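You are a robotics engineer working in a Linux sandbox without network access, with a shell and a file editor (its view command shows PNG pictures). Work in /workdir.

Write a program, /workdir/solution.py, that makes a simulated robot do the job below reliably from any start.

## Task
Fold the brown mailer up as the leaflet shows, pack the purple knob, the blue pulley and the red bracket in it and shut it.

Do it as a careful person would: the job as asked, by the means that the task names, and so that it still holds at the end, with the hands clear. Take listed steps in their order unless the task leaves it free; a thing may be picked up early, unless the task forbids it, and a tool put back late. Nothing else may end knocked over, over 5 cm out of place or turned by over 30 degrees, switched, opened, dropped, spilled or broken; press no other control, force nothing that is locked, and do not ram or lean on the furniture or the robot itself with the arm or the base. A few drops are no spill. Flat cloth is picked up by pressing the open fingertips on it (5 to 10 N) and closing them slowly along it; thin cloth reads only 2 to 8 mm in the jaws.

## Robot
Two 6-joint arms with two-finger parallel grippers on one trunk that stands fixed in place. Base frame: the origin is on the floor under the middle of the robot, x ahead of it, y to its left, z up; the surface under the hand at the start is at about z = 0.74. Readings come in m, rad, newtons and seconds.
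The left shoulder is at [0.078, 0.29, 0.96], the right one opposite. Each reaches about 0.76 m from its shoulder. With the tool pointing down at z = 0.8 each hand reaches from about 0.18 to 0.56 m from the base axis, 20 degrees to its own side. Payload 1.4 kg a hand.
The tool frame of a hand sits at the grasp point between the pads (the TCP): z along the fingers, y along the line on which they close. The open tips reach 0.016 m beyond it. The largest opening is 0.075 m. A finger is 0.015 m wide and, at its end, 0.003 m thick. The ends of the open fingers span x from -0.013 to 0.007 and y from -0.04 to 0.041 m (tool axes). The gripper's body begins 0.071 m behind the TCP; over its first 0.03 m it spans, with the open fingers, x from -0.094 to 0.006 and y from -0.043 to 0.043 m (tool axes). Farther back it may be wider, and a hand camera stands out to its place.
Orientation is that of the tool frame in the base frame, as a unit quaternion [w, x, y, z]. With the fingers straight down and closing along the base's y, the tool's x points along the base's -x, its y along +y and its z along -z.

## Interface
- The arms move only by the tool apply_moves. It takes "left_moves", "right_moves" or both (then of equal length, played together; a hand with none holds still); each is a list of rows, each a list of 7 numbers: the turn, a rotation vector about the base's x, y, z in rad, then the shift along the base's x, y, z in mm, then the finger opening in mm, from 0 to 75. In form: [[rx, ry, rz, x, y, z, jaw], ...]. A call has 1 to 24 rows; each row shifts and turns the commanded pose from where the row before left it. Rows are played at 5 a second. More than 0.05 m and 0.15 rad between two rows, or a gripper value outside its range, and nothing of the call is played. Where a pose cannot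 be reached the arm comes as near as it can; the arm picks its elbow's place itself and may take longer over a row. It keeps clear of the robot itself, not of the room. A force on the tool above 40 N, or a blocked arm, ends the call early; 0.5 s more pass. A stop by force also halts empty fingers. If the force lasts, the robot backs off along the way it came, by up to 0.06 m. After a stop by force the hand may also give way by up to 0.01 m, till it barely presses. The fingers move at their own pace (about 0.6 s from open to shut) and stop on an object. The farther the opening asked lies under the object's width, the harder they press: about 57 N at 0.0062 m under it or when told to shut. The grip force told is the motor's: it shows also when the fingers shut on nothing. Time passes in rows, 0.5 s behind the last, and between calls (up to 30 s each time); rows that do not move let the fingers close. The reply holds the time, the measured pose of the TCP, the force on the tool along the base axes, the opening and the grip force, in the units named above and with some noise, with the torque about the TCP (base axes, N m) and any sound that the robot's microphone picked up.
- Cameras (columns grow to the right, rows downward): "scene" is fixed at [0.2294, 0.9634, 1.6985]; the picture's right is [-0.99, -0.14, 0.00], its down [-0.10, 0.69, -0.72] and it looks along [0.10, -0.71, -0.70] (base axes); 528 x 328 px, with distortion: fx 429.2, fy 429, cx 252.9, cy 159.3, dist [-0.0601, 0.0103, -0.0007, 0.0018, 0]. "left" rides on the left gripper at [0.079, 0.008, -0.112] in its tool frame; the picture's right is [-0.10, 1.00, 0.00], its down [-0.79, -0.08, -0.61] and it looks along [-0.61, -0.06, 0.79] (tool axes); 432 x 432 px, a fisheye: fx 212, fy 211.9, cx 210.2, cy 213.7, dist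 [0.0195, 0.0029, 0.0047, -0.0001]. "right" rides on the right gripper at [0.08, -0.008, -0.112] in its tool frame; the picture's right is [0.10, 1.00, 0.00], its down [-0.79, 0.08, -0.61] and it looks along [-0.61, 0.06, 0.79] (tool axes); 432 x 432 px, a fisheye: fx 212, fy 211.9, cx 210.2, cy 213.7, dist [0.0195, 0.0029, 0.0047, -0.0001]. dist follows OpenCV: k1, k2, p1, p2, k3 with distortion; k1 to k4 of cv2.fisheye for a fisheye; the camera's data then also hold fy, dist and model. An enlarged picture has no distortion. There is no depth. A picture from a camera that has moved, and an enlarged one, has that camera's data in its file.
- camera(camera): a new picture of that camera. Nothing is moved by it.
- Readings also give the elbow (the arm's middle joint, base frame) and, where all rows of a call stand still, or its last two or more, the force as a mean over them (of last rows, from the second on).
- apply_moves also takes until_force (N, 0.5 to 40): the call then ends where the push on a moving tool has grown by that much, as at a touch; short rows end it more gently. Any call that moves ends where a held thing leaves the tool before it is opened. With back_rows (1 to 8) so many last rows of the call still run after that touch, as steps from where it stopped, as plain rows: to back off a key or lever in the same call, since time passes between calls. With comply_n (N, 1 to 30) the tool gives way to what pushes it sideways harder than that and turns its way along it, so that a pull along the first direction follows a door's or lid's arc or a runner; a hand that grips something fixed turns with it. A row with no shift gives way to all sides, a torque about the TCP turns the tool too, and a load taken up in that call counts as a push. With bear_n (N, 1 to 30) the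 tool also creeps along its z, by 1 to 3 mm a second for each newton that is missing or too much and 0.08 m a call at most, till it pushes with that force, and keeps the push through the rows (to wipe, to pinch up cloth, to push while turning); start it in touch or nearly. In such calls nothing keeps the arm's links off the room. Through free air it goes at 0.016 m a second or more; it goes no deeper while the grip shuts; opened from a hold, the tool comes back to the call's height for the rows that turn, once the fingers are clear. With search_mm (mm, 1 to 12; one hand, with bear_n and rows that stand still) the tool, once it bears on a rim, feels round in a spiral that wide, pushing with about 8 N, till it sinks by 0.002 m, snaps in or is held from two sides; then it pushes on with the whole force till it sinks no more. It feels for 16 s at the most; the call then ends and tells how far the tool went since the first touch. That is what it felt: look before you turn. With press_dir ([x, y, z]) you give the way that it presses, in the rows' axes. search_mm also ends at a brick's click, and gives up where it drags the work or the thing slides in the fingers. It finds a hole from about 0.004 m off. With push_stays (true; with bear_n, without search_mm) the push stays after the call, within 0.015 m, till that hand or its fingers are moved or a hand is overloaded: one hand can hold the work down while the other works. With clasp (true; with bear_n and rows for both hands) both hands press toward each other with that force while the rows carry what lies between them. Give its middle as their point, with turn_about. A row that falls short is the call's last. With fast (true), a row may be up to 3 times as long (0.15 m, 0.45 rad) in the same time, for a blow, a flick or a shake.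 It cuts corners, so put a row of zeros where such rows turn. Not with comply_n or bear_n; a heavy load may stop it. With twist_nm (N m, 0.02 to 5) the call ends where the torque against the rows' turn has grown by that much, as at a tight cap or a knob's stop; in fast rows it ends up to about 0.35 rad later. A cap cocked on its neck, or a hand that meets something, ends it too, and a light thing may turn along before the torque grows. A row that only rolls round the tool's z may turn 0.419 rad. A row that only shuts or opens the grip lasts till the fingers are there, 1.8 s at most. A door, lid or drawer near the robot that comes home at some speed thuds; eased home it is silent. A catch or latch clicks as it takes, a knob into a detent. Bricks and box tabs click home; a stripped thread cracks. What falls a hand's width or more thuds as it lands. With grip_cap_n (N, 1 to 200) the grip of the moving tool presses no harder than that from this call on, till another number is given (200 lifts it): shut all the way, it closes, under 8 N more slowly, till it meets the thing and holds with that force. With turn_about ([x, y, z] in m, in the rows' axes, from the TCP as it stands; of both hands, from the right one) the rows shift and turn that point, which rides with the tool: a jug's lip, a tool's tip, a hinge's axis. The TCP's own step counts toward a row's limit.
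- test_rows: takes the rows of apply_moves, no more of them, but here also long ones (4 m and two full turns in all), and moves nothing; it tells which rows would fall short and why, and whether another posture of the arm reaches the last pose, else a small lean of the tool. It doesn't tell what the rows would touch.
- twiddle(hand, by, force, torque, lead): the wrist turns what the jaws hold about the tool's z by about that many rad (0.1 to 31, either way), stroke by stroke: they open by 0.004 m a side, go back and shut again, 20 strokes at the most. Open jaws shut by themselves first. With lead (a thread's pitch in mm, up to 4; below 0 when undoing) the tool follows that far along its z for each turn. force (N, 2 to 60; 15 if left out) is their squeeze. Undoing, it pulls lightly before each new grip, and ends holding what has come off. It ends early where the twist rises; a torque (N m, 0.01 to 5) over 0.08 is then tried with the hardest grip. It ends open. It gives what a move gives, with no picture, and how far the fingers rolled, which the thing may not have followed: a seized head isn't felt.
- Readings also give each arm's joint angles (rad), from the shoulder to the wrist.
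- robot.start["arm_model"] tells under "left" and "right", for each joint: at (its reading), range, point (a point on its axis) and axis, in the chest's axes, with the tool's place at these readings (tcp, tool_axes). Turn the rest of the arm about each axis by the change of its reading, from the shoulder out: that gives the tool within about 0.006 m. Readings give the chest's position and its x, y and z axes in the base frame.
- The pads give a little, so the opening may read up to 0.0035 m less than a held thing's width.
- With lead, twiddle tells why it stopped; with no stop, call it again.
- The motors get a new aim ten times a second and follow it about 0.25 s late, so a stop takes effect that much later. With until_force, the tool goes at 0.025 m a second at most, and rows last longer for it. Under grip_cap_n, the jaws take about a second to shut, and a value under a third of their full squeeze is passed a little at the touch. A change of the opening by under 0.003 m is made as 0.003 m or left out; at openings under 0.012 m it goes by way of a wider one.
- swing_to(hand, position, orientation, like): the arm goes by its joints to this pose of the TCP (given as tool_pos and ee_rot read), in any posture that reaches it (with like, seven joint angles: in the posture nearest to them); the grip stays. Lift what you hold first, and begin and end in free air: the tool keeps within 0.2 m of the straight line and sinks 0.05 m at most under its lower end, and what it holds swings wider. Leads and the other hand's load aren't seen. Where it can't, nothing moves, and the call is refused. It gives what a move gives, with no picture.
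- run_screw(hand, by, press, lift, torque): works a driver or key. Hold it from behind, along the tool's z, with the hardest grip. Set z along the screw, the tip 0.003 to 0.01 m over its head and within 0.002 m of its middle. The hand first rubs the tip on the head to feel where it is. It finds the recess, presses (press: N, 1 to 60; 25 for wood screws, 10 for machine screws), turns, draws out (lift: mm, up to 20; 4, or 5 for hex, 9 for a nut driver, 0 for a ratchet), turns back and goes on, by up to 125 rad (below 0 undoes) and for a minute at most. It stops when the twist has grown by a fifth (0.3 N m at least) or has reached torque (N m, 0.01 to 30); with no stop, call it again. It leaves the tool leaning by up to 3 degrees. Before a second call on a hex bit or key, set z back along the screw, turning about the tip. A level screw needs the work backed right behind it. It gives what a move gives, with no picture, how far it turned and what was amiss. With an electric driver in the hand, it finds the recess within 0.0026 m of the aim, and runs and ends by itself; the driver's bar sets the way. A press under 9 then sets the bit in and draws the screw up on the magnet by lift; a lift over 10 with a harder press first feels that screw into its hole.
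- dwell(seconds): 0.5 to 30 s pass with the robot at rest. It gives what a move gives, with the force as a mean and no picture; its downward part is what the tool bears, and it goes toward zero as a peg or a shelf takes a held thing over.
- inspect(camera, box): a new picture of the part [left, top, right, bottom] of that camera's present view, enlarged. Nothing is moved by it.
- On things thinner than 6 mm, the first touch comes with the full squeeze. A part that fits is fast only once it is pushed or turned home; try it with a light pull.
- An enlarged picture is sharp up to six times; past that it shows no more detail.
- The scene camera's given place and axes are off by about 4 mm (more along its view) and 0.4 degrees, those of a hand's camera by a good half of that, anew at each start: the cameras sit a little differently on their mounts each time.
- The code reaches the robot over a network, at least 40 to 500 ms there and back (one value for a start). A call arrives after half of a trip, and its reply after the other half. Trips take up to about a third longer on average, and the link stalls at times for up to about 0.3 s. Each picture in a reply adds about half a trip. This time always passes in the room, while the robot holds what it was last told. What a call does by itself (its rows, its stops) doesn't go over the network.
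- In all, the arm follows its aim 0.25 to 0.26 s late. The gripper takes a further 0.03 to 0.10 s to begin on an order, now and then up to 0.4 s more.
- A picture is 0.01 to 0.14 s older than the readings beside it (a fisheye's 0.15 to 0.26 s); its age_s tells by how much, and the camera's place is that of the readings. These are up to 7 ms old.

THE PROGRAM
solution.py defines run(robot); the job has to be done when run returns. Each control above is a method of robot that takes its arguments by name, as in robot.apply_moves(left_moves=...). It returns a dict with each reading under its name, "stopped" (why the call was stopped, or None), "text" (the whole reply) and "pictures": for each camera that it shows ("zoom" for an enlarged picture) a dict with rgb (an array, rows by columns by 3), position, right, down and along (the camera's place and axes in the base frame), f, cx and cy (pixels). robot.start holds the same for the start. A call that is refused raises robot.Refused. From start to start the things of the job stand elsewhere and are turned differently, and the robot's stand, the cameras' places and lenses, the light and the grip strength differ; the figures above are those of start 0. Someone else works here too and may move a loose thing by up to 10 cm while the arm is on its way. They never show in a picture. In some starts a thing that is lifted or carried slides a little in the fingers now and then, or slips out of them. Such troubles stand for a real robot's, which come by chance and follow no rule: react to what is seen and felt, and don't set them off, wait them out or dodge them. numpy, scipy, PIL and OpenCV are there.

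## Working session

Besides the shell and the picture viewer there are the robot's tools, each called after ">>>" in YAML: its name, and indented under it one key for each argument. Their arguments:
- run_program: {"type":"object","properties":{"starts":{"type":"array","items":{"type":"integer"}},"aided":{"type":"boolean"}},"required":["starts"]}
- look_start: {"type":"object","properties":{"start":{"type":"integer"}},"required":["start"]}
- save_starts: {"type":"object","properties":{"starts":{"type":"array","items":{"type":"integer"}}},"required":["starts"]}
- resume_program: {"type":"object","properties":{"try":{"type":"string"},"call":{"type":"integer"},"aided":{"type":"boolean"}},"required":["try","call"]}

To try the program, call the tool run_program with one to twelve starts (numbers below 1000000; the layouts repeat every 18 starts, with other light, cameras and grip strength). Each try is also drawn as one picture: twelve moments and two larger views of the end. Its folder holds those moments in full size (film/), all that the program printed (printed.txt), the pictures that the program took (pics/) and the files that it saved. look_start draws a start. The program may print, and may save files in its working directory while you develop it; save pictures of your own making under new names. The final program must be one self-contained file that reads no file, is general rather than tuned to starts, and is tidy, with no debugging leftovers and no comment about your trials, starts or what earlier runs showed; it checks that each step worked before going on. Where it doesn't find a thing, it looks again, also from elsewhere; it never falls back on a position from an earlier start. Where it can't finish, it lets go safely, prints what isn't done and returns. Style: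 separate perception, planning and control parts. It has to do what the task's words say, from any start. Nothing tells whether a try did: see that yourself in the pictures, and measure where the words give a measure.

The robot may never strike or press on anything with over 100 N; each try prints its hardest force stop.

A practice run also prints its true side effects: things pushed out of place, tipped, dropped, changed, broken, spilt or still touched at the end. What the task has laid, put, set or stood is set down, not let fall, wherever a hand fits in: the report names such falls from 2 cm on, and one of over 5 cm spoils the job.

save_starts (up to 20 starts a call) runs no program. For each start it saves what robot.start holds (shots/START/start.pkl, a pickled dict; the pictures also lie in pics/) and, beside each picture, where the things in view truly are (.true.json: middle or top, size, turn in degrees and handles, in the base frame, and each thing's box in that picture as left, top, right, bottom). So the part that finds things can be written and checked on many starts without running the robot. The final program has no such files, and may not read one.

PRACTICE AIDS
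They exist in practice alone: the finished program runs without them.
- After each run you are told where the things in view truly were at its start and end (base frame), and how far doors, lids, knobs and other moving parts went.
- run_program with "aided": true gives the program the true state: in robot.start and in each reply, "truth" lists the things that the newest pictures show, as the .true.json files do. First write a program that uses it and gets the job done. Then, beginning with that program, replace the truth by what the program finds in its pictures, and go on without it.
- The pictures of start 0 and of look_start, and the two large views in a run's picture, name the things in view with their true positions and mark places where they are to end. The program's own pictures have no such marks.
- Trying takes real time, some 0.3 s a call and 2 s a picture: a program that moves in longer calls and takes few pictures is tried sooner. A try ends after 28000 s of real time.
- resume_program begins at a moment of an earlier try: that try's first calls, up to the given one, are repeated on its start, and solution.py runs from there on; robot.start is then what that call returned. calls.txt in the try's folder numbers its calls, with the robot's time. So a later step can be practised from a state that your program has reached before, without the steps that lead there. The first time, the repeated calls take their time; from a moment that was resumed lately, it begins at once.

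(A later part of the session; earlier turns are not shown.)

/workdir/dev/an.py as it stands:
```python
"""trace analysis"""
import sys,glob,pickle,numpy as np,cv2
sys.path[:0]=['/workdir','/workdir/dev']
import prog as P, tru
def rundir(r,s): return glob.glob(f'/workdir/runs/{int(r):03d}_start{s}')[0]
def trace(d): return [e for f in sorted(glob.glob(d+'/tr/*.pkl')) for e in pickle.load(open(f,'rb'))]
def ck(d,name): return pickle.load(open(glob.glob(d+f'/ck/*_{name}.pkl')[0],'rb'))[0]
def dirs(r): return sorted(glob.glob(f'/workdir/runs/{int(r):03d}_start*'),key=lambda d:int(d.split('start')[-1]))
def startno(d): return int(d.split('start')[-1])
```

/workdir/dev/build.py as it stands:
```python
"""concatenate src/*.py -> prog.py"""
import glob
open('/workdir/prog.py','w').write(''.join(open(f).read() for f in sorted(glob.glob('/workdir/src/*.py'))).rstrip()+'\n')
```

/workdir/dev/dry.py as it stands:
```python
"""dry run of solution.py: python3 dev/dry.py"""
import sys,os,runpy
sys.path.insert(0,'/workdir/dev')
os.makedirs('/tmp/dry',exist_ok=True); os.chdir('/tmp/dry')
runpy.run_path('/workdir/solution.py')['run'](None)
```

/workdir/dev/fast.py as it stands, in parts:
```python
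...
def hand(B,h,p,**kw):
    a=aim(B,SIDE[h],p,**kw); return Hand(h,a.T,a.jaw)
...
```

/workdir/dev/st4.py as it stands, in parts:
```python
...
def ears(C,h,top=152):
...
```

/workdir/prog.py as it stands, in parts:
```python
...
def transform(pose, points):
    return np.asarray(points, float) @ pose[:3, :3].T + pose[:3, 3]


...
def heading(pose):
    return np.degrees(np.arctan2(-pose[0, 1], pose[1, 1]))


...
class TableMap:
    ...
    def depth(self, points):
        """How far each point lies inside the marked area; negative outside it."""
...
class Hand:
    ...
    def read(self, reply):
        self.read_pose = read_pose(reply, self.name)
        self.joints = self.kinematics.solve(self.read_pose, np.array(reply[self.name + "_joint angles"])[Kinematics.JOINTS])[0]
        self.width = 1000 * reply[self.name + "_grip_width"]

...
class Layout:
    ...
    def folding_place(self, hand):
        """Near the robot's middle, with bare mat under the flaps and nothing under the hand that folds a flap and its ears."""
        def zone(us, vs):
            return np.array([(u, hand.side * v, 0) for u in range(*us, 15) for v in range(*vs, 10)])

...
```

```bash
cd /workdir; cmp solution.py dev/candidate_099.py && echo same; cat src/5_planning.py; ls dev | tail -50
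```

```text
same
# ======================================================================================
# Planning
# ======================================================================================

PAD_MIDDLE = np.array([-1.5, 0, TIP])


def attitude(yaw, lean_u=0, lean_v=0):
    """The tool pointing down with the blade's back at this yaw, its body then leaned toward u and v."""
    return rotation(np.radians([-lean_v, lean_u, 0])) @ rot_z(yaw) @ TOOL_DOWN


def square_attitude(yaw, lean_u=0, lean_v=0):
    """Like attitude, but at a yaw of 90 the pads stay parallel to the creases that run along v."""
    return rot_y(lean_u) @ rot_x(-lean_v) @ rot_z(yaw) @ TOOL_DOWN


def tip_pose(point, turn, jaw=0, finger=0):
    """The tool with one fingertip (0: the middle of both) over a point, its lowest corner at the point's height."""
    tip = PAD_MIDDLE + [0, finger * jaw / 2, 0]
    sides = (tip[1], tip[1] + 2.5 * finger) if finger else (-jaw / 2 - 2.5, jaw / 2 + 2.5)
    place = point - turn @ tip
    place[2] = point[2] - min((turn @ [x, y, TIP])[2] for x in (-7, 4) for y in sides)
    return make_pose(turn, place)


def behind(panel, folds, spot, turn, jaw=0, finger=0, gap=0):
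    """The tool whose finger touches a panel's outer face, with the fingertip over a spot of the panel."""
    frame = panel_pose(panel, folds)
    tool = make_pose(turn, transform(frame, [*spot, 0]) - turn @ (PAD_MIDDLE + [0, finger * jaw / 2, 0]))
    points = transform(inverse(frame) @ tool, finger_points(jaw, finger))
    depth = points[in_polygon(points, PANELS[panel].outline), 2].max()
    return shift(*(-(depth + gap) * frame[:3, 2])) @ tool


def tilt(angle):
    """The box frame with its front raised about the back crease."""
    return turn_about((BACK_U, 0, CARD / 2), (0, 1, 0), angle)


def viewing(camera, target):
    """The tool whose camera stands at one point and sees another, clear of its own fingers."""
    line = np.subtract(target, camera)
    lean = np.degrees(np.arctan2(np.hypot(line[0], line[1]), -line[2])) - 8
    turn = rot_z(np.degrees(np.arctan2(line[1], line[0]))) @ attitude(0, -lean)
    return make_pose(turn, camera - turn @ [79, 0, -112])


class Reach:
    """Makes aims for one hand from poses in a frame, as the left hand sees it."""

    def __init__(self, hand, frame):
        self.mirror = np.eye(4) if hand.side > 0 else MIRROR
        self.frame = frame @ self.mirror

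    def vector(self, vector):
        return self.frame[:3, :3] @ np.asarray(vector, float)

    def local(self, pose):
        return inverse(self.frame) @ pose @ self.mirror

    def pose(self, tool, jaw=0, push=NO_PUSH, step=14):
        return Aim(self.frame @ tool @ self.mirror, jaw, self.vector(push), step)

    def tip(self, point, turn, jaw=0, finger=0, push=NO_PUSH, step=30):
        return self.pose(tip_pose(point, turn, jaw, finger), jaw, push, step)

    def beside(self, aim, offset, step=30):
        return Aim(shift(*self.vector(offset)) @ aim.pose, aim.jaw, step=step)


class WingGrip:
    """The poses of a hand that pinches the lid's wing and so steers the lid and the back wall.

    The pads turn on the card as the wall comes up: 'twist' is the tool's turn about them.
    """

    PAD = np.array([-3, 0, 5.0])

    def __init__(self, hand):
        self.hand = hand
        self.along, self.aside = 182.0, 0.0

    def tool(self, back, wing, twist, lid=0):
        turn = rot_x(-90) @ rot_y(twist) @ TOOL_DOWN
        grip = make_pose(turn, [self.along, 120, CARD / 2] - turn @ self.PAD)
        return shift(y=self.aside) @ panel_pose("wing", {"back": back, "lid": lid, "wing": wing}) @ grip

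    def aim(self, frame, back, wing, twist, lid=0, push=NO_PUSH, jaw=0, step=14):
        return Reach(self.hand, frame).pose(self.tool(back, wing, twist, lid), jaw, push, step)

    def pry(self, frame, v, z, push=NO_PUSH, step=30):
        """The outer finger's pad at the flat wing's edge; far out, the tool leans so that the elbow stays bent."""
        reach = Reach(self.hand, frame)
        distance = np.linalg.norm((transform(reach.frame, (197, 136, 0)) - self.hand.kinematics.points[0])[:2])
        return reach.tip((197, v, z), attitude(0, -np.interp(distance, [580, 635], [18, 42]), 8), 46, 1, push, step)

    def fork(self, frame, v, z, push=NO_PUSH, step=8):
        """The open jaws round the wing's raised edge; the place is that of the lower fingertip."""
        turn = self.tool(0, 35, self.first_twist(frame))[:3, :3]
        return Reach(self.hand, frame).pose(make_pose(turn, [185, v, z] - turn @ (PAD_MIDDLE + [0, 25, 0])), 50, push, step)

    def pinch(self, frame):
        return self.aim(frame, 0, 35, self.first_twist(frame))

    def raising(self, room, frames, back, wing=None, lid=0):
        """The aim for this angle of the back wall in the first frame, and the wing's angle at that aim.

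        Its twist is one that the arm can keep in all the frames; where need be, the wing is bent farther.
        """
        wing = np.interp(back, [20, 45, 60, 75, 98], [35, 30, 25, 18, 10]) if wing is None else wing
        wanted = np.interp(back, [20, 45, 55, 75, 98], [-14, -5, 10, 18, 22])
        options = [(0.4 * abs(twist - wanted) + 0.7 * more, twist, wing + more) for twist in range(-35, 51, 5) for more in (0, 8, 16)]
        best, best_merit = None, -np.inf
        for cost, twist, angle in sorted(options):
            if 10 - cost > best_merit:
                aims = [self.aim(frame, back, angle, twist, lid) for frame in frames]
                merit = min(room.margin(self.hand, aims), 10) - cost
                if merit > best_merit:
                    best, best_merit = (aims[0], angle), merit
        return best

    def first_twist(self, frame):
        """The wrist cannot point the fingers back at the robot."""
        return -14 + np.clip(self.hand.side * heading(frame) + 5, -20, 0)

    def refit(self, frame, back, wing):
        """Takes over where the pads truly sit, given the folds that the hand was sent to make."""
        true = transform(Reach(self.hand, frame).local(self.hand.tool()), self.PAD)
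        planned = transform(self.tool(back, wing, 0), self.PAD)
        radii = [np.hypot(point[0] - BACK_U, point[2] - CARD / 2) for point in (true, planned)]
        self.along += np.clip(radii[0] - radii[1], -6, 6)
        self.aside += np.clip(true[1] - planned[1], -12, 12)


class FrontGrip:
    """The poses of a hand that pinches the front wall."""

    SPOT = 70

    def __init__(self, hand, v=SPOT):
        self.hand = hand
        turn = rot_y(-90) @ square_attitude(-90, 0, 22)
        self.grip = make_pose(turn, [-92, v, CARD / 2] - turn @ PAD_MIDDLE)

    def aim(self, frame, front, push=NO_PUSH, jaw=0, step=14):
        return Reach(self.hand, frame).pose(panel_pose("front", {"front": front}) @ self.grip, jaw, push, step)

    def refit(self, frame):
        """Takes over where the pads truly sit; returns the wall's angle, which is that of the pads."""
        tool = Reach(self.hand, frame).local(self.hand.tool())
        front = np.degrees(np.arctan2(tool[0, 1], tool[2, 1]))
        self.grip = inverse(panel_pose("front", {"front": front})) @ tool
        return front


def curl_pose(outer, top, inner, lean_v, jaw=0, gap=None):
    """The tool whose inner finger leads the inner wall round, and its opening.

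    With a gap, the jaws open until the other finger stands that far off the outer wall.
    """
    folds = {"outer": outer, "top": top, "inner": inner}
    turn = attitude(0, np.interp(outer + top, [60, 135], [-12, -24]), lean_v)
    for _ in range(1 if gap is None else 4):
        tool = behind("inner", folds, (-22, INNER_V + 42), turn, jaw, -1)
        if gap is not None:
            points = transform(tool, finger_points(jaw, 1))
            low = points[points[:, 2] < max(60, points[:, 2].min() + 1)]
            jaw = float(np.clip(jaw + (99.7 + gap - low[:, 1].min()) / cosd(lean_v), 0, 74))
    return tool, jaw


def cage_pose(back, lid, tuck, lean_u, depth, jaw=None):
    """The tool with one fingertip on the tuck flap, so far from its crease, and the other finger on the lid."""
    folds = {"back": back, "lid": lid, "tuck": tuck}
    turn = square_attitude(-90, lean_u, 26)
    across = turn[:, 1] * np.sign(turn[0, 1])
    fingertip = transform(panel_pose("tuck", folds), [TUCK_U + depth, -10, 0])
    if jaw is None:
        frame = panel_pose("lid", folds)
        to_corner = transform(frame, [240, -10, 0]) - fingertip
        jaw = float(np.clip(max(to_corner @ frame[:3, 2] / (across @ frame[:3, 2]), to_corner @ across), 8, 74))
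    return make_pose(turn, fingertip + across * jaw / 2 - turn @ PAD_MIDDLE), jaw


def pressing(hand, frame, u, v, turn, force):
    """The aims above a spot of the mailer, close over it, on it and pressing it; the attitude is in base axes."""
    reach = Reach(hand, shift(*transform(Reach(hand, frame).frame, (u, v, 0))))
    return [reach.tip((0, 0, 30), turn), reach.tip((0, 0, 9), turn, step=11), reach.tip((0, 0, CARD), turn, step=3.5),
            reach.tip((0, 0, CARD), turn, push=down(force))]


def pressing_lid(hand, frame):
    return pressing(hand, frame, 165, 24, attitude(0, -18, 22), 19)


def pressing_floor(hand, frame):
    """The way of holding the floor down that fits between the trunk and the rising lid."""
    return pressing(hand, frame, max(-30, 268 - frame[0, 3]), 0, attitude(-90, -12, 30), 13)


def highest_back(helper, frame):
    """How far the back wall can rise before the lid meets the motor that stands out of the helper's wrist."""
    _, points, axes = helper.kinematics.chain(helper.joints)
    u, _, z = transform(inverse(frame) @ helper.arm.base, points[4] + np.outer((46, -46), axes[4])).T
    to_motor = np.degrees(np.arctan2(z, u - BACK_U)).min()
    return 92 if to_motor > 95 else to_motor - 13


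@dataclass(frozen=True)
class Grasp:
    """How a hand stands on a part: its yaw in base axes, how far ahead of the part's middle, and its leans.

    'lean' is toward the hand's camera, 'cant' to its left.
    """
    hand: Hand
    yaw: float
    ahead: float
    lean: float
    cant: float = 0.0

    def overreach(self):
        """How far the fingertips lie ahead of the part's middle, when the leaning pads are on their spot."""
        return self.ahead + 7 * sind(self.lean)

    def aim(self, place, height, jaw=0, push=NO_PUSH, step=30):
        tip = np.r_[place[:2], TABLE + height] + self.overreach() * rot_z(self.yaw)[:, 0]
        return Aim(tip_pose(tip, rot_z(self.yaw) @ attitude(0, -self.lean, self.cant)), jaw, np.array(push), step)

    def way_from(self, start, place, height, jaw=0, step=30):
        """The aims that lead over a place, turning the way round that the wrist can go."""
        halfway = replace(self, yaw=(heading(start.pose) + self.yaw) / 2)
        return [halfway.aim((transform(start.pose, PAD_MIDDLE) + np.r_[place[:2], 0]) / 2, height, jaw, step=step),
                self.aim(place, height, jaw, step=step)]


class Room:
    """What the arms keep clear of: the trunk, all that is not bare mat, loose parts and the open box."""

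    TRUNK_FRONT, TRUNK_TOP = 160, 850
    BOX_BLOCKS = (((0, 0, 0), (66, 102, 62)), ((72, 0, 0), (24, 138, 235)))
    PACKING_LEAN, OPENING, HOVER = 28, 64, 105
    LEANS = (28, 14, 38, 0)

    def __init__(self, mat, parts=(), box=None):
        self.mat, self.parts, self.box = mat, list(parts), box

    def clearance(self, points):
        height, on_mat = points[:, 2] - TABLE, self.mat.depth(points)
        gaps = [np.maximum(on_mat, height - np.clip(70 - 0.8 * on_mat, 70, 150)),
                np.linalg.norm(np.maximum(points[:, ::2] - [self.TRUNK_FRONT, self.TRUNK_TOP], 0), axis=1) - 30]
        gaps += [np.maximum(np.linalg.norm(points[:, :2] - part[:2, 3], axis=1) - PART_RADIUS, height - PART_HEIGHT)
                 for part in self.parts]
        if self.box is not None:
            local = transform(inverse(self.box), points)
            gaps += [(np.abs(local - middle) - half).max(1) for middle, half in self.BOX_BLOCKS]
        return np.min(gaps, 0)

    def margin(self, hand, aims):
        """The least room in mm that the arm has at these aims; a degree to a joint's limit counts as 3 mm."""
        joints, margins = np.radians([20, 20, 90, 40, 90, 0]), []
        low, high = hand.kinematics.limits.T
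        for aim in aims:
            joints, miss, lean = hand.arm.solve(aim.pose, joints)
            spare = np.degrees(np.minimum(joints - low, high - joints) - Arm.LIMIT_MARGIN).min()
            axes = hand.kinematics.chain(joints)[1]
            margins += [3 * (spare - lean) - 20 * miss, self.clearance(transform(aim.pose, hand_points(aim.jaw))).min(),
                        self.clearance(np.linspace(axes[2], axes[3], 6)).min() - 35]
        return min(margins)

    def best_grasp(self, hand, place, grips, leans=LEANS, refused=()):
        """The grasp nearest to the one that packing needs that has room enough, and its margin."""
        def awkwardness(grasp):
            return 0.3 * abs(grasp.lean - self.PACKING_LEAN) + 0.04 * abs(grasp.yaw)

        best, best_margin, best_merit = None, 0, -np.inf
        for grasp in sorted((Grasp(hand, *grip, lean) for grip in grips for lean in leans), key=awkwardness):
            if 16 - awkwardness(grasp) <= best_merit:
                break
            if grasp in refused:
                continue
            aims = [grasp.aim(place, height, self.OPENING) for height in (2, self.HOVER)]
            if self.box is not None:
                aims += [aims[1].towards(beside_box(hand, self.box), share) for share in (0.3, 0.6)]
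            margin = self.margin(hand, aims)
            if min(margin, 16) - awkwardness(grasp) > best_merit:
                best, best_margin, best_merit = grasp, margin, min(margin, 16) - awkwardness(grasp)
        return best, best_margin

    def carrying_height(self, start, end):
        way = np.c_[np.linspace(start[:2], end[:2], 12), np.full(12, TABLE + 40)]
        return 40 if self.mat.depth(way).min() > 35 else 100


def within_reach(frame):
    """The frame from which the hands wait and look: the mailer's, but clear of the trunk."""
    return on_table(max(frame[0, 3], 370), frame[1, 3], np.clip(heading(frame), -5, 5))


def beside_box(hand, frame, jaw=0):
    return Reach(hand, within_reach(frame)).tip((-25, 245, Room.HOVER), attitude(0, -Room.PACKING_LEAN), jaw)


def packing_grasp(grasp, frame, slot):
    """The grasp that fits between the walls and the lid over a slot, and the place that the part gets by it."""
    placing = replace(grasp, yaw=heading(frame), lean=Room.PACKING_LEAN, cant=-0.12 * slot[1])
    tip_u = np.clip(slot[0] + placing.overreach(), -16, 7)
    return placing, transform(frame, (tip_u - placing.overreach(), slot[1], 0))


ANY_YAW = range(-100, 101, 20)


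def grips_of(part, pose):
    """The tool's yaws in base axes at which a part can be held, each with its distance ahead."""
    if part.grips is None:
        return [(yaw, 0) for yaw in ANY_YAW]
    return [((heading(pose) + yaw + 180) % 360 - 180, ahead) for yaw, ahead in part.grips]


class Layout:
    """Which hand leads, where the mailer lies for each side and for packing, and where the parts can wait."""

    FOLDING_X, PACKING_X = 395, 372
    FLAPS = prism([(u, side * v) for u, v in ((-120, 152), (-58, 222), (58, 222), (120, 152)) for side in (1, -1)], 0, 0)
    HAND_ROOM = prism(itertools.product((-130, 120), (0, 275)), 0, 0)

    def __init__(self, hands, mat, start):
        self.hands, self.mat, self.start, self.blank = hands, mat, start, TableMap()
        for polygon in OUTLINE.polygons(Box(start)):
            self.blank.mark_hull(polygon)
        self.leader, self.follower = max(itertools.permutations(hands), key=lambda pair: self.lead_margin(*pair, start))
        self.first, self.second = (self.folding_place(hand) for hand in (self.leader, self.follower))
        self.packing = on_table(self.PACKING_X, np.clip((self.first + self.second)[1, 3] / 2, -50, 50))
        self.busy = TableMap()
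        for before, after in ((start, self.first), (self.first, self.second), (self.second, self.packing)):
            for share in np.linspace(0.1, 1, 10):
                self.busy.mark_hull(transform(blend(before, after, share), self.FLAPS))
        for hand, place in ((self.leader, self.first), (self.follower, self.second)):
            self.busy.mark_hull(transform(Reach(hand, place).frame, self.HAND_ROOM))
        points = np.vstack([transform(aim.pose, hand_points(aim.jaw)) for aim in self.wing_aims(self.leader, start)])
        self.busy.mark_hull(points[points[:, 2] < TABLE + PART_HEIGHT + 10])

    @staticmethod
    def wing_aims(hand, start):
        grip = WingGrip(hand)
        return [grip.pry(start, 146, 0), grip.fork(start, 150, 30), grip.fork(start, 143, 2), grip.pinch(start),
                grip.aim(start, 75, 18, 20)]

    def lead_margin(self, hand, helper, start):
        room = Room(self.mat)
        return min(room.margin(hand, self.wing_aims(hand, start)),
                   room.margin(helper, pressing_lid(helper, start)[:1] + pressing_floor(helper, start)[:2]) + 10)

    def folding_place(self, hand):
        """Near the robot's middle, with bare mat under the flaps and nothing under the hand that folds a flap and its ears."""
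        def zone(us, vs):
            return np.array([(u, hand.side * v, 0) for u in range(*us, 15) for v in range(*vs, 10)])

        free = self.mat.with_near_side()
        zones = ((self.mat, zone((-90, 91), (-240, 231)), 1), (free, zone((-90, 91), (240, 351)), 1),
                 (free, zone((105, 136), (-90, 251)), 2), (free, zone((150, 196), (130, 251)), 0.5))

        def cost(place):
            taken = sum(weight * np.sum(area.depth(transform(place, points)) < 5) for area, points, weight in zones) / 900
            x, y = place[:2, 3]
            awkward = [(self.FOLDING_X - x) / 220, y / 1500, max(0, -hand.side * y - 90) / 350, heading(place) / 150]
            return taken + np.sum(np.square(awkward))

        return min((on_table(self.FOLDING_X - nearer, y, hand.side * yaw)
                    for nearer in (0, 15) for y in range(-180, 181, 5) for yaw in (0, 5)), key=cost)

    def hand_for(self, pose):
        return self.hands[int(pose[1, 3] < self.packing[1, 3])]

    def in_the_way(self, part, pose):
        later = Room(self.mat, box=self.packing)
        return (self.busy.depth(pose[:3, 3]) > -PART_RADIUS
                or later.best_grasp(self.hand_for(pose), pose[:3, 3], grips_of(part, pose))[1] < 0)

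    def waiting_place(self, grasp, origin, others):
        """A free place near by, out of the way, where the part can be taken again; and how to set it down there."""
        hand, spots = grasp.hand, TableMap.CELLS[::2, ::2].reshape(-1, 2)
        reach = np.linalg.norm(spots - hand.kinematics.points[0, :2], axis=1)
        spots = spots[(reach < 590) & (spots[:, 0] > 210) & (hand.side * (spots[:, 1] - self.packing[1, 3]) > 170)]
        free = np.min([self.mat.depth(spots), -self.busy.depth(spots), -self.blank.depth(spots)]
                      + [np.linalg.norm(spots - other[:2, 3], axis=1) - 45 for other in others], 0) - PART_RADIUS
        merits = np.minimum(free, 15) - np.linalg.norm(spots - origin[:2], axis=1) / 40
        later, options = Room(self.mat, others, self.packing), []
        for index in np.argsort(-merits)[:40]:
            setting, margin = later.best_grasp(hand, spots[index], [(yaw, grasp.ahead) for yaw in ANY_YAW], (grasp.lean,))
            options.append((min(margin, free[index]), spots[index], setting))
            if options[-1][0] > 10:
                break
        return max(options, key=lambda option: option[0])[1:]


place102.py
places.py
plan.py
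plot.py
pnp.py
prog_076.py
prog_081.py
prog_083.py
prog_084.py
prog_085.py
prog_086.py
prog_091.py
prog_099.py
prog_dark.py
pry100.py
pry99.py
pt.py
q1.py
rec.py
rect0.py
relook.py
replay.py
retrace.py
rolls.py
sab.py
sdsup.py
sheet86.py
sheet86b.py
st2.py
st3.py
st4.py
st5.py
st6.py
steps.py
stub088.py
stub_084.py
surveyeval.py
sv.py
svp.py
t12.py
t12b.py
t12c.py
tags.py
three.py
topv.py
tri.py
trouble.py
tru.py
validated_086.py
validated_091.py
```

```bash
cd /workdir; cat dev/place102.py; cat dev/crank100.py; cat dev/leaf101.py; cat dev/dryall.py
```

```text
import sys,glob,numpy as np,pickle,types
sys.path.insert(0,'/workdir/dev'); import an,tru; P=an.P
from multiprocessing import Pool
def places(mat,side,weights,second=False):
    def zone(us,vs): return np.array([(u,side*v,0) for u in range(*us,15) for v in range(*vs,10)])
    free=mat.with_near_side()
    def fast(area):
        D=area.depth(P.TableMap.CELLS)
        def f(p):
            i=np.clip(np.round((p[:,:2]-area.ORIGIN)/10).astype(int),0,np.array(D.shape)-1); return D[i[:,0],i[:,1]]
        return f
    m,f=fast(mat),fast(free)
    zones=((m,zone((-90,91),(-240,231)),1),(f,zone((-90,91),(240,351)),1),(f,zone((105,136),(-90,251)),2),(f,zone((150,196),(130,251)),0.5))
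    if second: zones=((m,zone((-90,91),(-110,231)),1),zones[1],(f,zone((105,136),(90,251)),2),zones[3])
    spot=zone((108,109),(105,126)); C=[]
    for nearer in (0,15):
        for y in range(-180,181,5):
            for yaw in (0,5):
                p=P.on_table(395-nearer,y,side*yaw)
                c=sum(w*np.sum(a(P.transform(p,z))<5) for a,z,w in zones)/900+np.sum(np.square([nearer/220,y/1500,max(0,-side*y-90)/350,yaw/150]))
                C.append((c,max(0,35-f(P.transform(p,spot)).min()),395-nearer,y,side*yaw))
    C=np.array(C); return [tuple(int(v) for v in C[np.argmin(C[:,0]+(C[:,1]/w)**2),2:]) for w in weights]
def one(d):
    try: job=an.ck(d,'make_room')
    except Exception: return None
    L=job.layout; return d.split('/')[-1],an.startno(d)%18,[places(job.bench.mat,L.leader.side,(170,)),places(job.bench.mat,L.follower.side,(1e9,))+places(job.bench.mat,L.follower.side,(170,),True)]
if __name__=='__main__':
    D=[d for r in (81,83,84,85,88,92,97) for d in an.dirs(r) if glob.glob(d+'/ck/*make_room.pkl')]
    R=[r for r in Pool(2).map(one,D) if r]; print(len(R),'maps, layouts',sorted({r[1] for r in R}))
    for n,l,(a,b) in sorted(R,key=lambda r:r[1]):
        print(l,n,a,'second',b if len(set(b))>1 else b[0])
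import sys,numpy as np,types
sys.path[:0]=['/workdir','/workdir/dev']
src=open('/workdir/dev/dry2.py').read()
src=src.replace("rep[c+'.gear']=fast.sd_box(r,(335,450),(-480,-278),(740,823)).min()","rep[c+'.gear']=gear(pts)-25")
src=src.replace("rep['card.gear']=fast.sd_box(r,(335,450),(-480,-278),(740,823)).min()","rep['card.gear']=gear(Q)-25")
src+='''
def gear(p):
    return min(fast.sd_cyl(p,(490,13,745),(490,13,790),6).min(),fast.sd_cyl(p,(492,11,755),(520,-17,755),10).min(),fast.sd_cyl(p,(546,57,745),(546,57,805),13).min(),
               fast.sd_cyl(p,(595,7,745),(595,7,823),26).min(),fast.sd_cyl(p,(570,-66,745),(570,-66,783),8).min())
'''
D=types.ModuleType('D'); exec(src,D.__dict__); P=D.P
from multiprocessing import Pool
def one(a):
    x,y,yaw=a; f0=P.Layout.folding_place
    P.Layout.folding_place=lambda s,h:P.on_table(x,y,yaw) if h.side<0 else P.on_table(380,125,5)
    j=D.dryjob(15,stride=2); b=j.bench
    room0=D.room; j.plan()
    try:
        for name,step in j.steps()[2:5]: step()
    except P.Setback as e: return a,str(e)
    out={}
    for (tag,g),(v,k) in b.worst.items():
        if 'gear' in k: kk=tag.split(':')[0]+'.'+k.split('.')[0]; out[kk]=min(out.get(kk,99),round(v+25))
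        elif ('plat' in k and v<3) or ('lean' in k and v<0): out[tag.split(':')[0]+'.'+k]=round(v)
    return a,out
if __name__=='__main__':
    for a,o in Pool(2).imap(one,[(380,y,-5) for y in (60,75,90,100,110,120,135,150,165,180)]+[(380,80,0),(370,100,-5),(370,100,0)]): print(a,o)
import sys,numpy as np,types
sys.path[:0]=['/workdir','/workdir/dev']
src=open('/workdir/dev/dry2.py').read()
src=src.replace("rep[c+'.gear']=fast.sd_box(r,(335,450),(-480,-278),(740,823)).min()","rep[c+'.gear']=gear(pts,s.start)-25")
src=src.replace("rep['card.gear']=fast.sd_box(r,(335,450),(-480,-278),(740,823)).min()","rep['card.gear']=gear(Q,s.start)-25")
src+='''
import functools
@functools.lru_cache(None)
def leaf(s):
    t=tru.start_truth(s)['mailer leaflet']; return inv(P.on_table(1000*t['centre'][0],1000*t['centre'][1],t['yaw']))
def gear(p,s):
    if MODE: return min(fast.sd_cyl(p,(490,13,745),(490,13,790),6).min(),fast.sd_cyl(p,(492,11,755),(520,-17,755),10).min(),fast.sd_cyl(p,(546,57,745),(546,57,805),13).min(),fast.sd_cyl(p,(595,7,745),(595,7,823),26).min())
    q=app(leaf(s),p); n=np.array([-265,133.])/np.hypot(265,133)
    return np.max([np.abs(q[:,0])-210,(q[:,1]+96)*n[0]+q[:,2]*n[1],q[:,2]-265,q[:,1]-96],0).min()
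'''
D=types.ModuleType('D'); exec(src,D.__dict__); P=D.P
from multiprocessing import Pool
def one(a):
    s,y,D.MODE=a
    if y: P.Layout.folding_place=lambda s,h:P.on_table(380,90,-5) if h.side<0 else P.on_table(380,*y)
    j=D.dryjob(s,stride=2); b=j.bench
    try:
        for name,step in j.steps()[1:7]:
            if name.endswith('second side'): b.worst.clear()
            step()
    except P.Setback as e: return a,str(e)
    return a,{tag+'.'+k.split('.')[0]:round(v+25) for (tag,g),(v,k) in b.worst.items() if 'gear' in k and v<0 and tag[:4] not in('pick','grip','put_','set_d')}
if __name__=='__main__':
    for a,o in Pool(2).imap(one,[(15,y,m) for y in ((110,5),(95,5),(80,5),(60,5),(110,0),(95,0),(80,0),(60,0)) for m in (0,1)]): print(a,o)
import sys; sys.path.insert(0,'/workdir/dev')
from dry2 import *
import dry2
from multiprocessing import Pool
def one(s):
    j=dryjob(s); b=j.bench; err=''
    for name,step in j.steps()[1:int(os.environ.get('N',99))]:
        try: step()
        except P.Setback as e: err=f'{name}: {e}'; break
    return s,err,{(tag,k):v for (tag,g),(v,k) in b.worst.items()},b.driver.rows/5
if __name__=='__main__':
    S=list(map(int,sys.argv[1:])) or list(range(18)); W={}
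    for s,err,w,t in Pool(2).map(one,S):
        if err: print(s,err)
        for (tag,k),v in w.items():
            if v<float(os.environ.get('T',0)): W.setdefault((tag,k[2:] if k[1]=='.' else k),[]).append(f'{s}{k[0] if k[1]=="." else ""}:{v:.0f}')
    for (tag,k),v in sorted(W.items(),key=lambda t:int(t[0][0].split(':')[1])): print(tag,k,*v[:6],len(v) if len(v)>6 else '')
    print('t',t)
```

```bash
cd /workdir; python3 - <<'E'
import sys; sys.path.insert(0,'/workdir/dev'); from ed import sub
sub('5_planning.py','''        self.first, self.second = (self.folding_place(hand) for hand in (self.leader, self.follower))
''','''        self.first = self.folding_place(self.leader, card_from=-240, lid_from=-90)
        self.second = self.folding_place(self.follower, card_from=-110, lid_from=90)
''')
sub('5_planning.py','''    def folding_place(self, hand):
        """Near the robot's middle, with bare mat under the flaps and nothing under the hand that folds a flap and its ears."""
''','''    def folding_place(self, hand, card_from, lid_from):
        """Near the robot's middle, with bare mat under the flaps and nothing under the hand that folds a flap and its ears.

        Counted toward that hand, the card on the mat begins at 'card_from', and the low part of the lid at 'lid_from'.
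        """
''')
sub('5_planning.py','''        zones = ((self.mat, zone((-90, 91), (-240, 231)), 1), (free, zone((-90, 91), (240, 351)), 1),
                 (free, zone((105, 136), (-90, 251)), 2), (free, zone((150, 196), (130, 251)), 0.5))
''','''        zones = ((self.mat, zone((-90, 91), (card_from, 231)), 1), (free, zone((-90, 91), (240, 351)), 1),
                 (free, zone((105, 136), (lid_from, 251)), 2), (free, zone((150, 196), (130, 251)), 0.5))
        behind_ear = zone((108, 109), (105, 126))
''')
sub('5_planning.py','''            x, y = place[:2, 3]
            awkward = [(self.FOLDING_X - x) / 220, y / 1500, max(0, -hand.side * y - 90) / 350, heading(place) / 150]
            return taken + np.sum(np.square(awkward))
''','''            cramped = max(0, 35 - free.depth(transform(place, behind_ear)).min()) / 170
            x, y = place[:2, 3]
            awkward = [(self.FOLDING_X - x) / 220, y / 1500, max(0, -hand.side * y - 90) / 350, heading(place) / 150]
            return taken + cramped ** 2 + np.sum(np.square(awkward))
''')
E
python3 dev/build.py; wc -l prog.py; grep -n "folding_place" src/*.py; time T=-1 python3 dev/dryall.py
```

```text
2515 prog.py
src/5_planning.py:333:        self.first = self.folding_place(self.leader, card_from=-240, lid_from=-90)
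src/5_planning.py:334:        self.second = self.folding_place(self.follower, card_from=-110, lid_from=90)
src/5_planning.py:356:    def folding_place(self, hand, card_from, lid_from):
pry_wing:1709 gear 15r:-14 
fork_front:1824 lean 10l:-6 15l:-5 
pick:2156 plat 16r:-5 
grip:2176 plat 15l:-12 16r:-5 
grip:2177 gear 2r:-9 13r:-4 
grip:2177 plat 15l:-9 
grip:2181 gear 2r:-9 
grip:2181 plat 15l:-6 
set_down:2190 gear 2r:-5 13r:-3 
set_down:2194 gear 2r:-9 13r:-1 
put_aside:2218 plat 3r:-3 15l:-8 
put_in:2240 gear 2r:-2 13r:-3 
t 674.0
real	1m26.811s
user	2m34.637s
sys	0m0.143s
```

```bash
cd /workdir; grep -n "prog" dev/dry2.py dev/an.py dev/dry.py 2>/dev/null | head; cp prog.py dev/candidate_100.py; diff dev/candidate_099.py prog.py; python3 - <<'E'
import random
random.seed(100)
print([(18*random.randrange(100,55000)+l,l) for l in (15,15,9,13,10,17,15,15,0,5,7,11,16)])
E
```

```text
dev/dry2.py:1:"""kinematic dry run of prog.py's steps with clearances"""
dev/dry2.py:4:import prog as P, fast, tru
dev/an.py:4:import prog as P, tru
1373c1373,1374
<         self.first, self.second = (self.folding_place(hand) for hand in (self.leader, self.follower))
---
>         self.first = self.folding_place(self.leader, card_from=-240, lid_from=-90)
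>         self.second = self.folding_place(self.follower, card_from=-110, lid_from=90)
1395,1396c1396,1400
<     def folding_place(self, hand):
<         """Near the robot's middle, with bare mat under the flaps and nothing under the hand that folds a flap and its ears."""
---
>     def folding_place(self, hand, card_from, lid_from):
>         """Near the robot's middle, with bare mat under the flaps and nothing under the hand that folds a flap and its ears.
> 
>         Counted toward that hand, the card on the mat begins at 'card_from', and the low part of the lid at 'lid_from'.
>         """
1401,1402c1405,1407
<         zones = ((self.mat, zone((-90, 91), (-240, 231)), 1), (free, zone((-90, 91), (240, 351)), 1),
<                  (free, zone((105, 136), (-90, 251)), 2), (free, zone((150, 196), (130, 251)), 0.5))
---
>         zones = ((self.mat, zone((-90, 91), (card_from, 231)), 1), (free, zone((-90, 91), (240, 351)), 1),
>                  (free, zone((105, 136), (lid_from, 251)), 2), (free, zone((150, 196), (130, 251)), 0.5))
>         behind_ear = zone((108, 109), (105, 126))
1405a1411
>             cramped = max(0, 35 - free.depth(transform(place, behind_ear)).min()) / 170
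1408c1414
<             return taken + np.sum(np.square(awkward))
---
>             return taken + cramped ** 2 + np.sum(np.square(awkward))
[(173643, 15), (543885, 15), (538461, 9), (911065, 13), (207946, 10), (834065, 17), (465441, 15), (865257, 15), (414360, 0), (513185, 5), (599713, 7), (945551, 11), (131524, 16)]
```

```bash
cd /workdir; cp prog.py solution.py; python3 -c "import ast;ast.parse(open('solution.py').read())"
```

```text
(no output)
```

>>> run_program:
  starts: [453687,725181,173643,543885,538461,911065,737812,237113,627970,809029,828129,637188]

```text
start 453687: the program ran to its end; ended at 755 s after 504 calls; force stops 0; side effects: none; picture: runs/100_start453687/film.png
truly, at the start (base frame, m): brown mailer middle [0.252, 0.252, 0.741], turned -72.0 degrees; purple knob middle [0.203, 0.532, 0.75], turned 65.0 degrees; brown mailer inside top [0.256, 0.253, 0.743], turned -72.0 degrees; blue pulley middle [0.42, 0.09, 0.75], turned 65.0 degrees; red bracket middle [0.35, -0.079, 0.75], turned 15.0 degrees; brown mailer right inner wall middle [0.31, 0.069, 0.741], turned to 0.0 degrees (shut 90.0, open 0.0); brown mailer right wall top middle [0.301, 0.1, 0.741], turned to 0.0 degrees (shut 90.0, open 0.0); brown mailer left back ear middle [0.3, 0.396, 0.741], turned to 0.0 degrees (shut 90.0, open 0.0); brown mailer right front ear middle [0.204, 0.108, 0.741], turned to -0.0 degrees (shut 90.0, open 0.0); brown mailer right outer wall middle [0.291, 0.13, 0.741], turned to 0.0 degrees (shut 90.0, open 0.0); brown mailer left outer wall middle [0.213, 0.373, 0.741], turned to 0.0 degrees (shut 90.0, open 0.0); brown mailer left wall top middle [0.203, 0.404, 0.741], turned to 0.0 degrees (shut 90.0, open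 0.0); brown mailer left inner wall middle [0.194, 0.435, 0.741], turned to 0.0 degrees (shut 90.0, open 0.0); brown mailer left lid wing middle [0.391, 0.41, 0.741], turned to 0.0 degrees (shut 90.0, open 0.0); brown mailer back wall middle [0.338, 0.279, 0.741], turned to -0.0 degrees (shut 90.0, open 0.0); brown mailer right back ear middle [0.374, 0.163, 0.741], turned to 0.0 degrees (shut 90.0, open 0.0)
truly, at the end (base frame, m): brown mailer left wall top middle [0.372, 0.136, 0.8], turned to 80.4 degrees (shut 90.0, open 0.0); brown mailer right wall top middle [0.38, -0.054, 0.8], turned to 81.7 degrees (shut 90.0, open 0.0); brown mailer left lid wing middle [0.372, 0.127, 0.776], turned to 94.4 degrees (shut 90.0, open 0.0); brown mailer left inner wall middle [0.372, 0.133, 0.772], turned to 98.8 degrees (shut 90.0, open 0.0); brown mailer left outer wall middle [0.371, 0.14, 0.771], turned to 89.6 degrees (shut 90.0, open 0.0); brown mailer right lid wing middle [0.379, -0.045, 0.776], turned to 92.5 degrees (shut 90.0, open 0.0); brown mailer right outer wall middle [0.38, -0.057, 0.771], turned to 89.6 degrees (shut 90.0, open 0.0); brown mailer right inner wall middle [0.38, -0.05, 0.772], turned to 97.5 degrees (shut 90.0, open 0.0); brown mailer lid middle [0.376, 0.041, 0.797], turned to 90.9 degrees (shut 90.0, open 0.0); brown mailer front wall middle [0.314, 0.039, 0.77], turned to 89.2 degrees (shut 90.0, open 0.0); brown mailer tuck flap middle [0.317, 0.039, 0.769], turned to 88.6 degrees (shut 90.0, open 0.0); brown mailer back wall middle [0.437, 0.044, 0.771], turned to 91.3 degrees (shut 90.0, open 0.0); crank middle [0.506, -0.003, 0.766], turned 135.0 degrees; bearing plate middle [0.523, -0.141, 0.744], turned -45.0 degrees; spacer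 tube middle [0.57, -0.066, 0.763], turned -45.0 degrees; spool pinion middle [0.546, 0.057, 0.774], turned -45.0 degrees
truly, parts that move: brown mailer right inner wall turns from 90 (shut) to 0 (open) degrees: 0 at the start, 0 to 111.7 on the way, 97.5 at the end; brown mailer right wall top turns from 90 (shut) to 0 (open) degrees: 0 at the start, 0 to 98.4 on the way, 81.7 at the end; brown mailer left back ear turns from 90 (shut) to 0 (open) degrees: 0 at the start, -33.5 to 171.5 on the way, 89.6 at the end; brown mailer right front ear turns from 90 (shut) to 0 (open) degrees: -0 at the start, -0 to 165.4 on the way, 89.5 at the end; brown mailer right outer wall turns from 90 (shut) to 0 (open) degrees: 0 at the start, 0 to 90.4 on the way, 89.6 at the end; brown mailer left outer wall turns from 90 (shut) to 0 (open) degrees: 0 at the start, 0 to 90.5 on the way, 89.6 at the end; brown mailer left wall top turns from 90 (shut) to 0 (open) degrees: 0 at the start, 0 to 98.8 on the way, 80.4 at the end; brown mailer left inner wall turns from 90 (shut) to 0 (open) degrees: 0 at the start, 0 to 110.8 on the way, 98.8 at the end

start 725181: the program ran to its end; ended at 907 s after 508 calls; force stops 0; side effects: none; picture: runs/100_start725181/film.png
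truly, at the start (base frame, m): brown mailer middle [0.252, 0.252, 0.741], turned -72.0 degrees; purple knob middle [0.203, 0.532, 0.75], turned 65.0 degrees; brown mailer inside top [0.256, 0.253, 0.743], turned -72.0 degrees; blue pulley middle [0.42, 0.09, 0.75], turned 65.0 degrees; red bracket middle [0.35, -0.079, 0.75], turned 15.0 degrees; brown mailer right inner wall middle [0.31, 0.069, 0.741], turned to 0.0 degrees (shut 90.0, open 0.0); brown mailer right wall top middle [0.301, 0.1, 0.741], turned to 0.0 degrees (shut 90.0, open 0.0); brown mailer right outer wall middle [0.291, 0.13, 0.741], turned to 0.0 degrees (shut 90.0, open 0.0); brown mailer right front ear middle [0.204, 0.108, 0.741], turned to -0.0 degrees (shut 90.0, open 0.0); brown mailer right back ear middle [0.374, 0.163, 0.741], turned to 0.0 degrees (shut 90.0, open 0.0); brown mailer left outer wall middle [0.213, 0.373, 0.741], turned to 0.0 degrees (shut 90.0, open 0.0); brown mailer back wall middle [0.338, 0.279, 0.741], turned to -0.0 degrees (shut 90.0, open 0.0); brown mailer front wall middle [0.166, 0.224, 0.741], turned to 0.0 degrees (shut 90.0, open 0.0); brown mailer left back ear middle [0.3, 0.396, 0.741], turned to 0.0 degrees (shut 90.0, open 0.0); brown mailer left wall top middle [0.203, 0.404, 0.741], turned to 0.0 degrees (shut 90.0, open 0.0); crank middle [0.506, -0.003, 0.766], turned 135.0 degrees
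truly, at the end (base frame, m): brown mailer left wall top middle [0.366, 0.141, 0.8], turned to 80.5 degrees (shut 90.0, open 0.0); brown mailer right wall top middle [0.378, -0.049, 0.8], turned to 82.1 degrees (shut 90.0, open 0.0); brown mailer left lid wing middle [0.366, 0.131, 0.776], turned to 94.6 degrees (shut 90.0, open 0.0); brown mailer left inner wall middle [0.366, 0.137, 0.772], turned to 98.7 degrees (shut 90.0, open 0.0); brown mailer left outer wall middle [0.366, 0.144, 0.771], turned to 89.6 degrees (shut 90.0, open 0.0); brown mailer right lid wing middle [0.377, -0.041, 0.776], turned to 89.0 degrees (shut 90.0, open 0.0); brown mailer right outer wall middle [0.378, -0.052, 0.771], turned to 89.6 degrees (shut 90.0, open 0.0); brown mailer right inner wall middle [0.377, -0.045, 0.772], turned to 97.1 degrees (shut 90.0, open 0.0); brown mailer lid middle [0.372, 0.046, 0.797], turned to 91.0 degrees (shut 90.0, open 0.0); brown mailer front wall middle [0.31, 0.042, 0.77], turned to 89.3 degrees (shut 90.0, open 0.0); brown mailer tuck flap middle [0.313, 0.042, 0.769], turned to 88.6 degrees (shut 90.0, open 0.0); brown mailer back wall middle [0.433, 0.05, 0.771], turned to 91.1 degrees (shut 90.0, open 0.0); crank middle [0.506, -0.003, 0.766], turned 135.0 degrees; bearing plate middle [0.523, -0.141, 0.744], turned -45.0 degrees; spacer tube middle [0.57, -0.066, 0.763], turned -45.0 degrees; spool pinion middle [0.546, 0.057, 0.774], turned -45.0 degrees
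truly, parts that move: brown mailer right inner wall turns from 90 (shut) to 0 (open) degrees: 0 at the start, 0 to 110.7 on the way, 97.1 at the end; brown mailer right wall top turns from 90 (shut) to 0 (open) degrees: 0 at the start, 0 to 98.3 on the way, 82.1 at the end; brown mailer right outer wall turns from 90 (shut) to 0 (open) degrees: 0 at the start, 0 to 90.4 on the way, 89.6 at the end; brown mailer right front ear turns from 90 (shut) to 0 (open) degrees: -0 at the start, -0 to 163.2 on the way, 89.5 at the end; brown mailer right back ear turns from 90 (shut) to 0 (open) degrees: 0 at the start, -34.1 to 156 on the way, 89.6 at the end; brown mailer left outer wall turns from 90 (shut) to 0 (open) degrees: 0 at the start, 0 to 90.5 on the way, 89.6 at the end; brown mailer back wall turns from 90 (shut) to 0 (open) degrees: -0 at the start, -0 to 149.5 on the way, 91.1 at the end; brown mailer front wall turns from 90 (shut) to 0 (open) degrees: 0 at the start, 0 to 90.4 on the way, 89.3 at the end

start 173643: the program ran to its end; ended at 815 s after 510 calls; force stops 0; side effects: none; picture: runs/100_start173643/film.png
truly, at the start (base frame, m): brown mailer middle [0.252, 0.252, 0.741], turned -72.0 degrees; purple knob middle [0.203, 0.532, 0.75], turned 65.0 degrees; brown mailer inside top [0.256, 0.253, 0.743], turned -72.0 degrees; blue pulley middle [0.42, 0.09, 0.75], turned 65.0 degrees; red bracket middle [0.35, -0.079, 0.75], turned 15.0 degrees; brown mailer right inner wall middle [0.31, 0.069, 0.741], turned to 0.0 degrees (shut 90.0, open 0.0); brown mailer right wall top middle [0.301, 0.1, 0.741], turned to 0.0 degrees (shut 90.0, open 0.0); brown mailer right outer wall middle [0.291, 0.13, 0.741], turned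 to 0.0 degrees (shut 90.0, open 0.0); brown mailer right front ear middle [0.204, 0.108, 0.741], turned to -0.0 degrees (shut 90.0, open 0.0); brown mailer back wall middle [0.338, 0.279, 0.741], turned to -0.0 degrees (shut 90.0, open 0.0); brown mailer left back ear middle [0.3, 0.396, 0.741], turned to 0.0 degrees (shut 90.0, open 0.0); brown mailer left lid wing middle [0.391, 0.41, 0.741], turned to 0.0 degrees (shut 90.0, open 0.0); brown mailer lid middle [0.423, 0.306, 0.741], turned to -0.0 degrees (shut 90.0, open 0.0); brown mailer left outer wall middle [0.213, 0.373, 0.741], turned to 0.0 degrees (shut 90.0, open 0.0); brown mailer right back ear middle [0.374, 0.163, 0.741], turned to 0.0 degrees (shut 90.0, open 0.0); brown mailer left wall top middle [0.203, 0.404, 0.741], turned to 0.0 degrees (shut 90.0, open 0.0)
truly, at the end (base frame, m): brown mailer left wall top middle [0.358, 0.141, 0.8], turned to 80.5 degrees (shut 90.0, open 0.0); brown mailer right wall top middle [0.364, -0.05, 0.8], turned to 82.7 degrees (shut 90.0, open 0.0); brown mailer left lid wing middle [0.358, 0.131, 0.776], turned to 92.8 degrees (shut 90.0, open 0.0); brown mailer left inner wall middle [0.358, 0.137, 0.772], turned to 98.7 degrees (shut 90.0, open 0.0); brown mailer left outer wall middle [0.358, 0.144, 0.771], turned to 89.6 degrees (shut 90.0, open 0.0); brown mailer right lid wing middle [0.363, -0.041, 0.776], turned to 91.6 degrees (shut 90.0, open 0.0); brown mailer right outer wall middle [0.364, -0.053, 0.771], turned to 89.6 degrees (shut 90.0, open 0.0); brown mailer right inner wall middle [0.364, -0.046, 0.772], turned to 96.6 degrees (shut 90.0, open 0.0); brown mailer lid middle [0.361, 0.046, 0.797], turned to 90.9 degrees (shut 90.0, open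 0.0); brown mailer front wall middle [0.299, 0.044, 0.77], turned to 89.1 degrees (shut 90.0, open 0.0); brown mailer tuck flap middle [0.302, 0.044, 0.769], turned to 88.6 degrees (shut 90.0, open 0.0); brown mailer back wall middle [0.422, 0.047, 0.771], turned to 91.3 degrees (shut 90.0, open 0.0); crank middle [0.506, -0.003, 0.766], turned 135.0 degrees; bearing plate middle [0.523, -0.141, 0.744], turned -45.0 degrees; spacer tube middle [0.57, -0.066, 0.763], turned -45.0 degrees; spool pinion middle [0.546, 0.057, 0.774], turned -45.0 degrees
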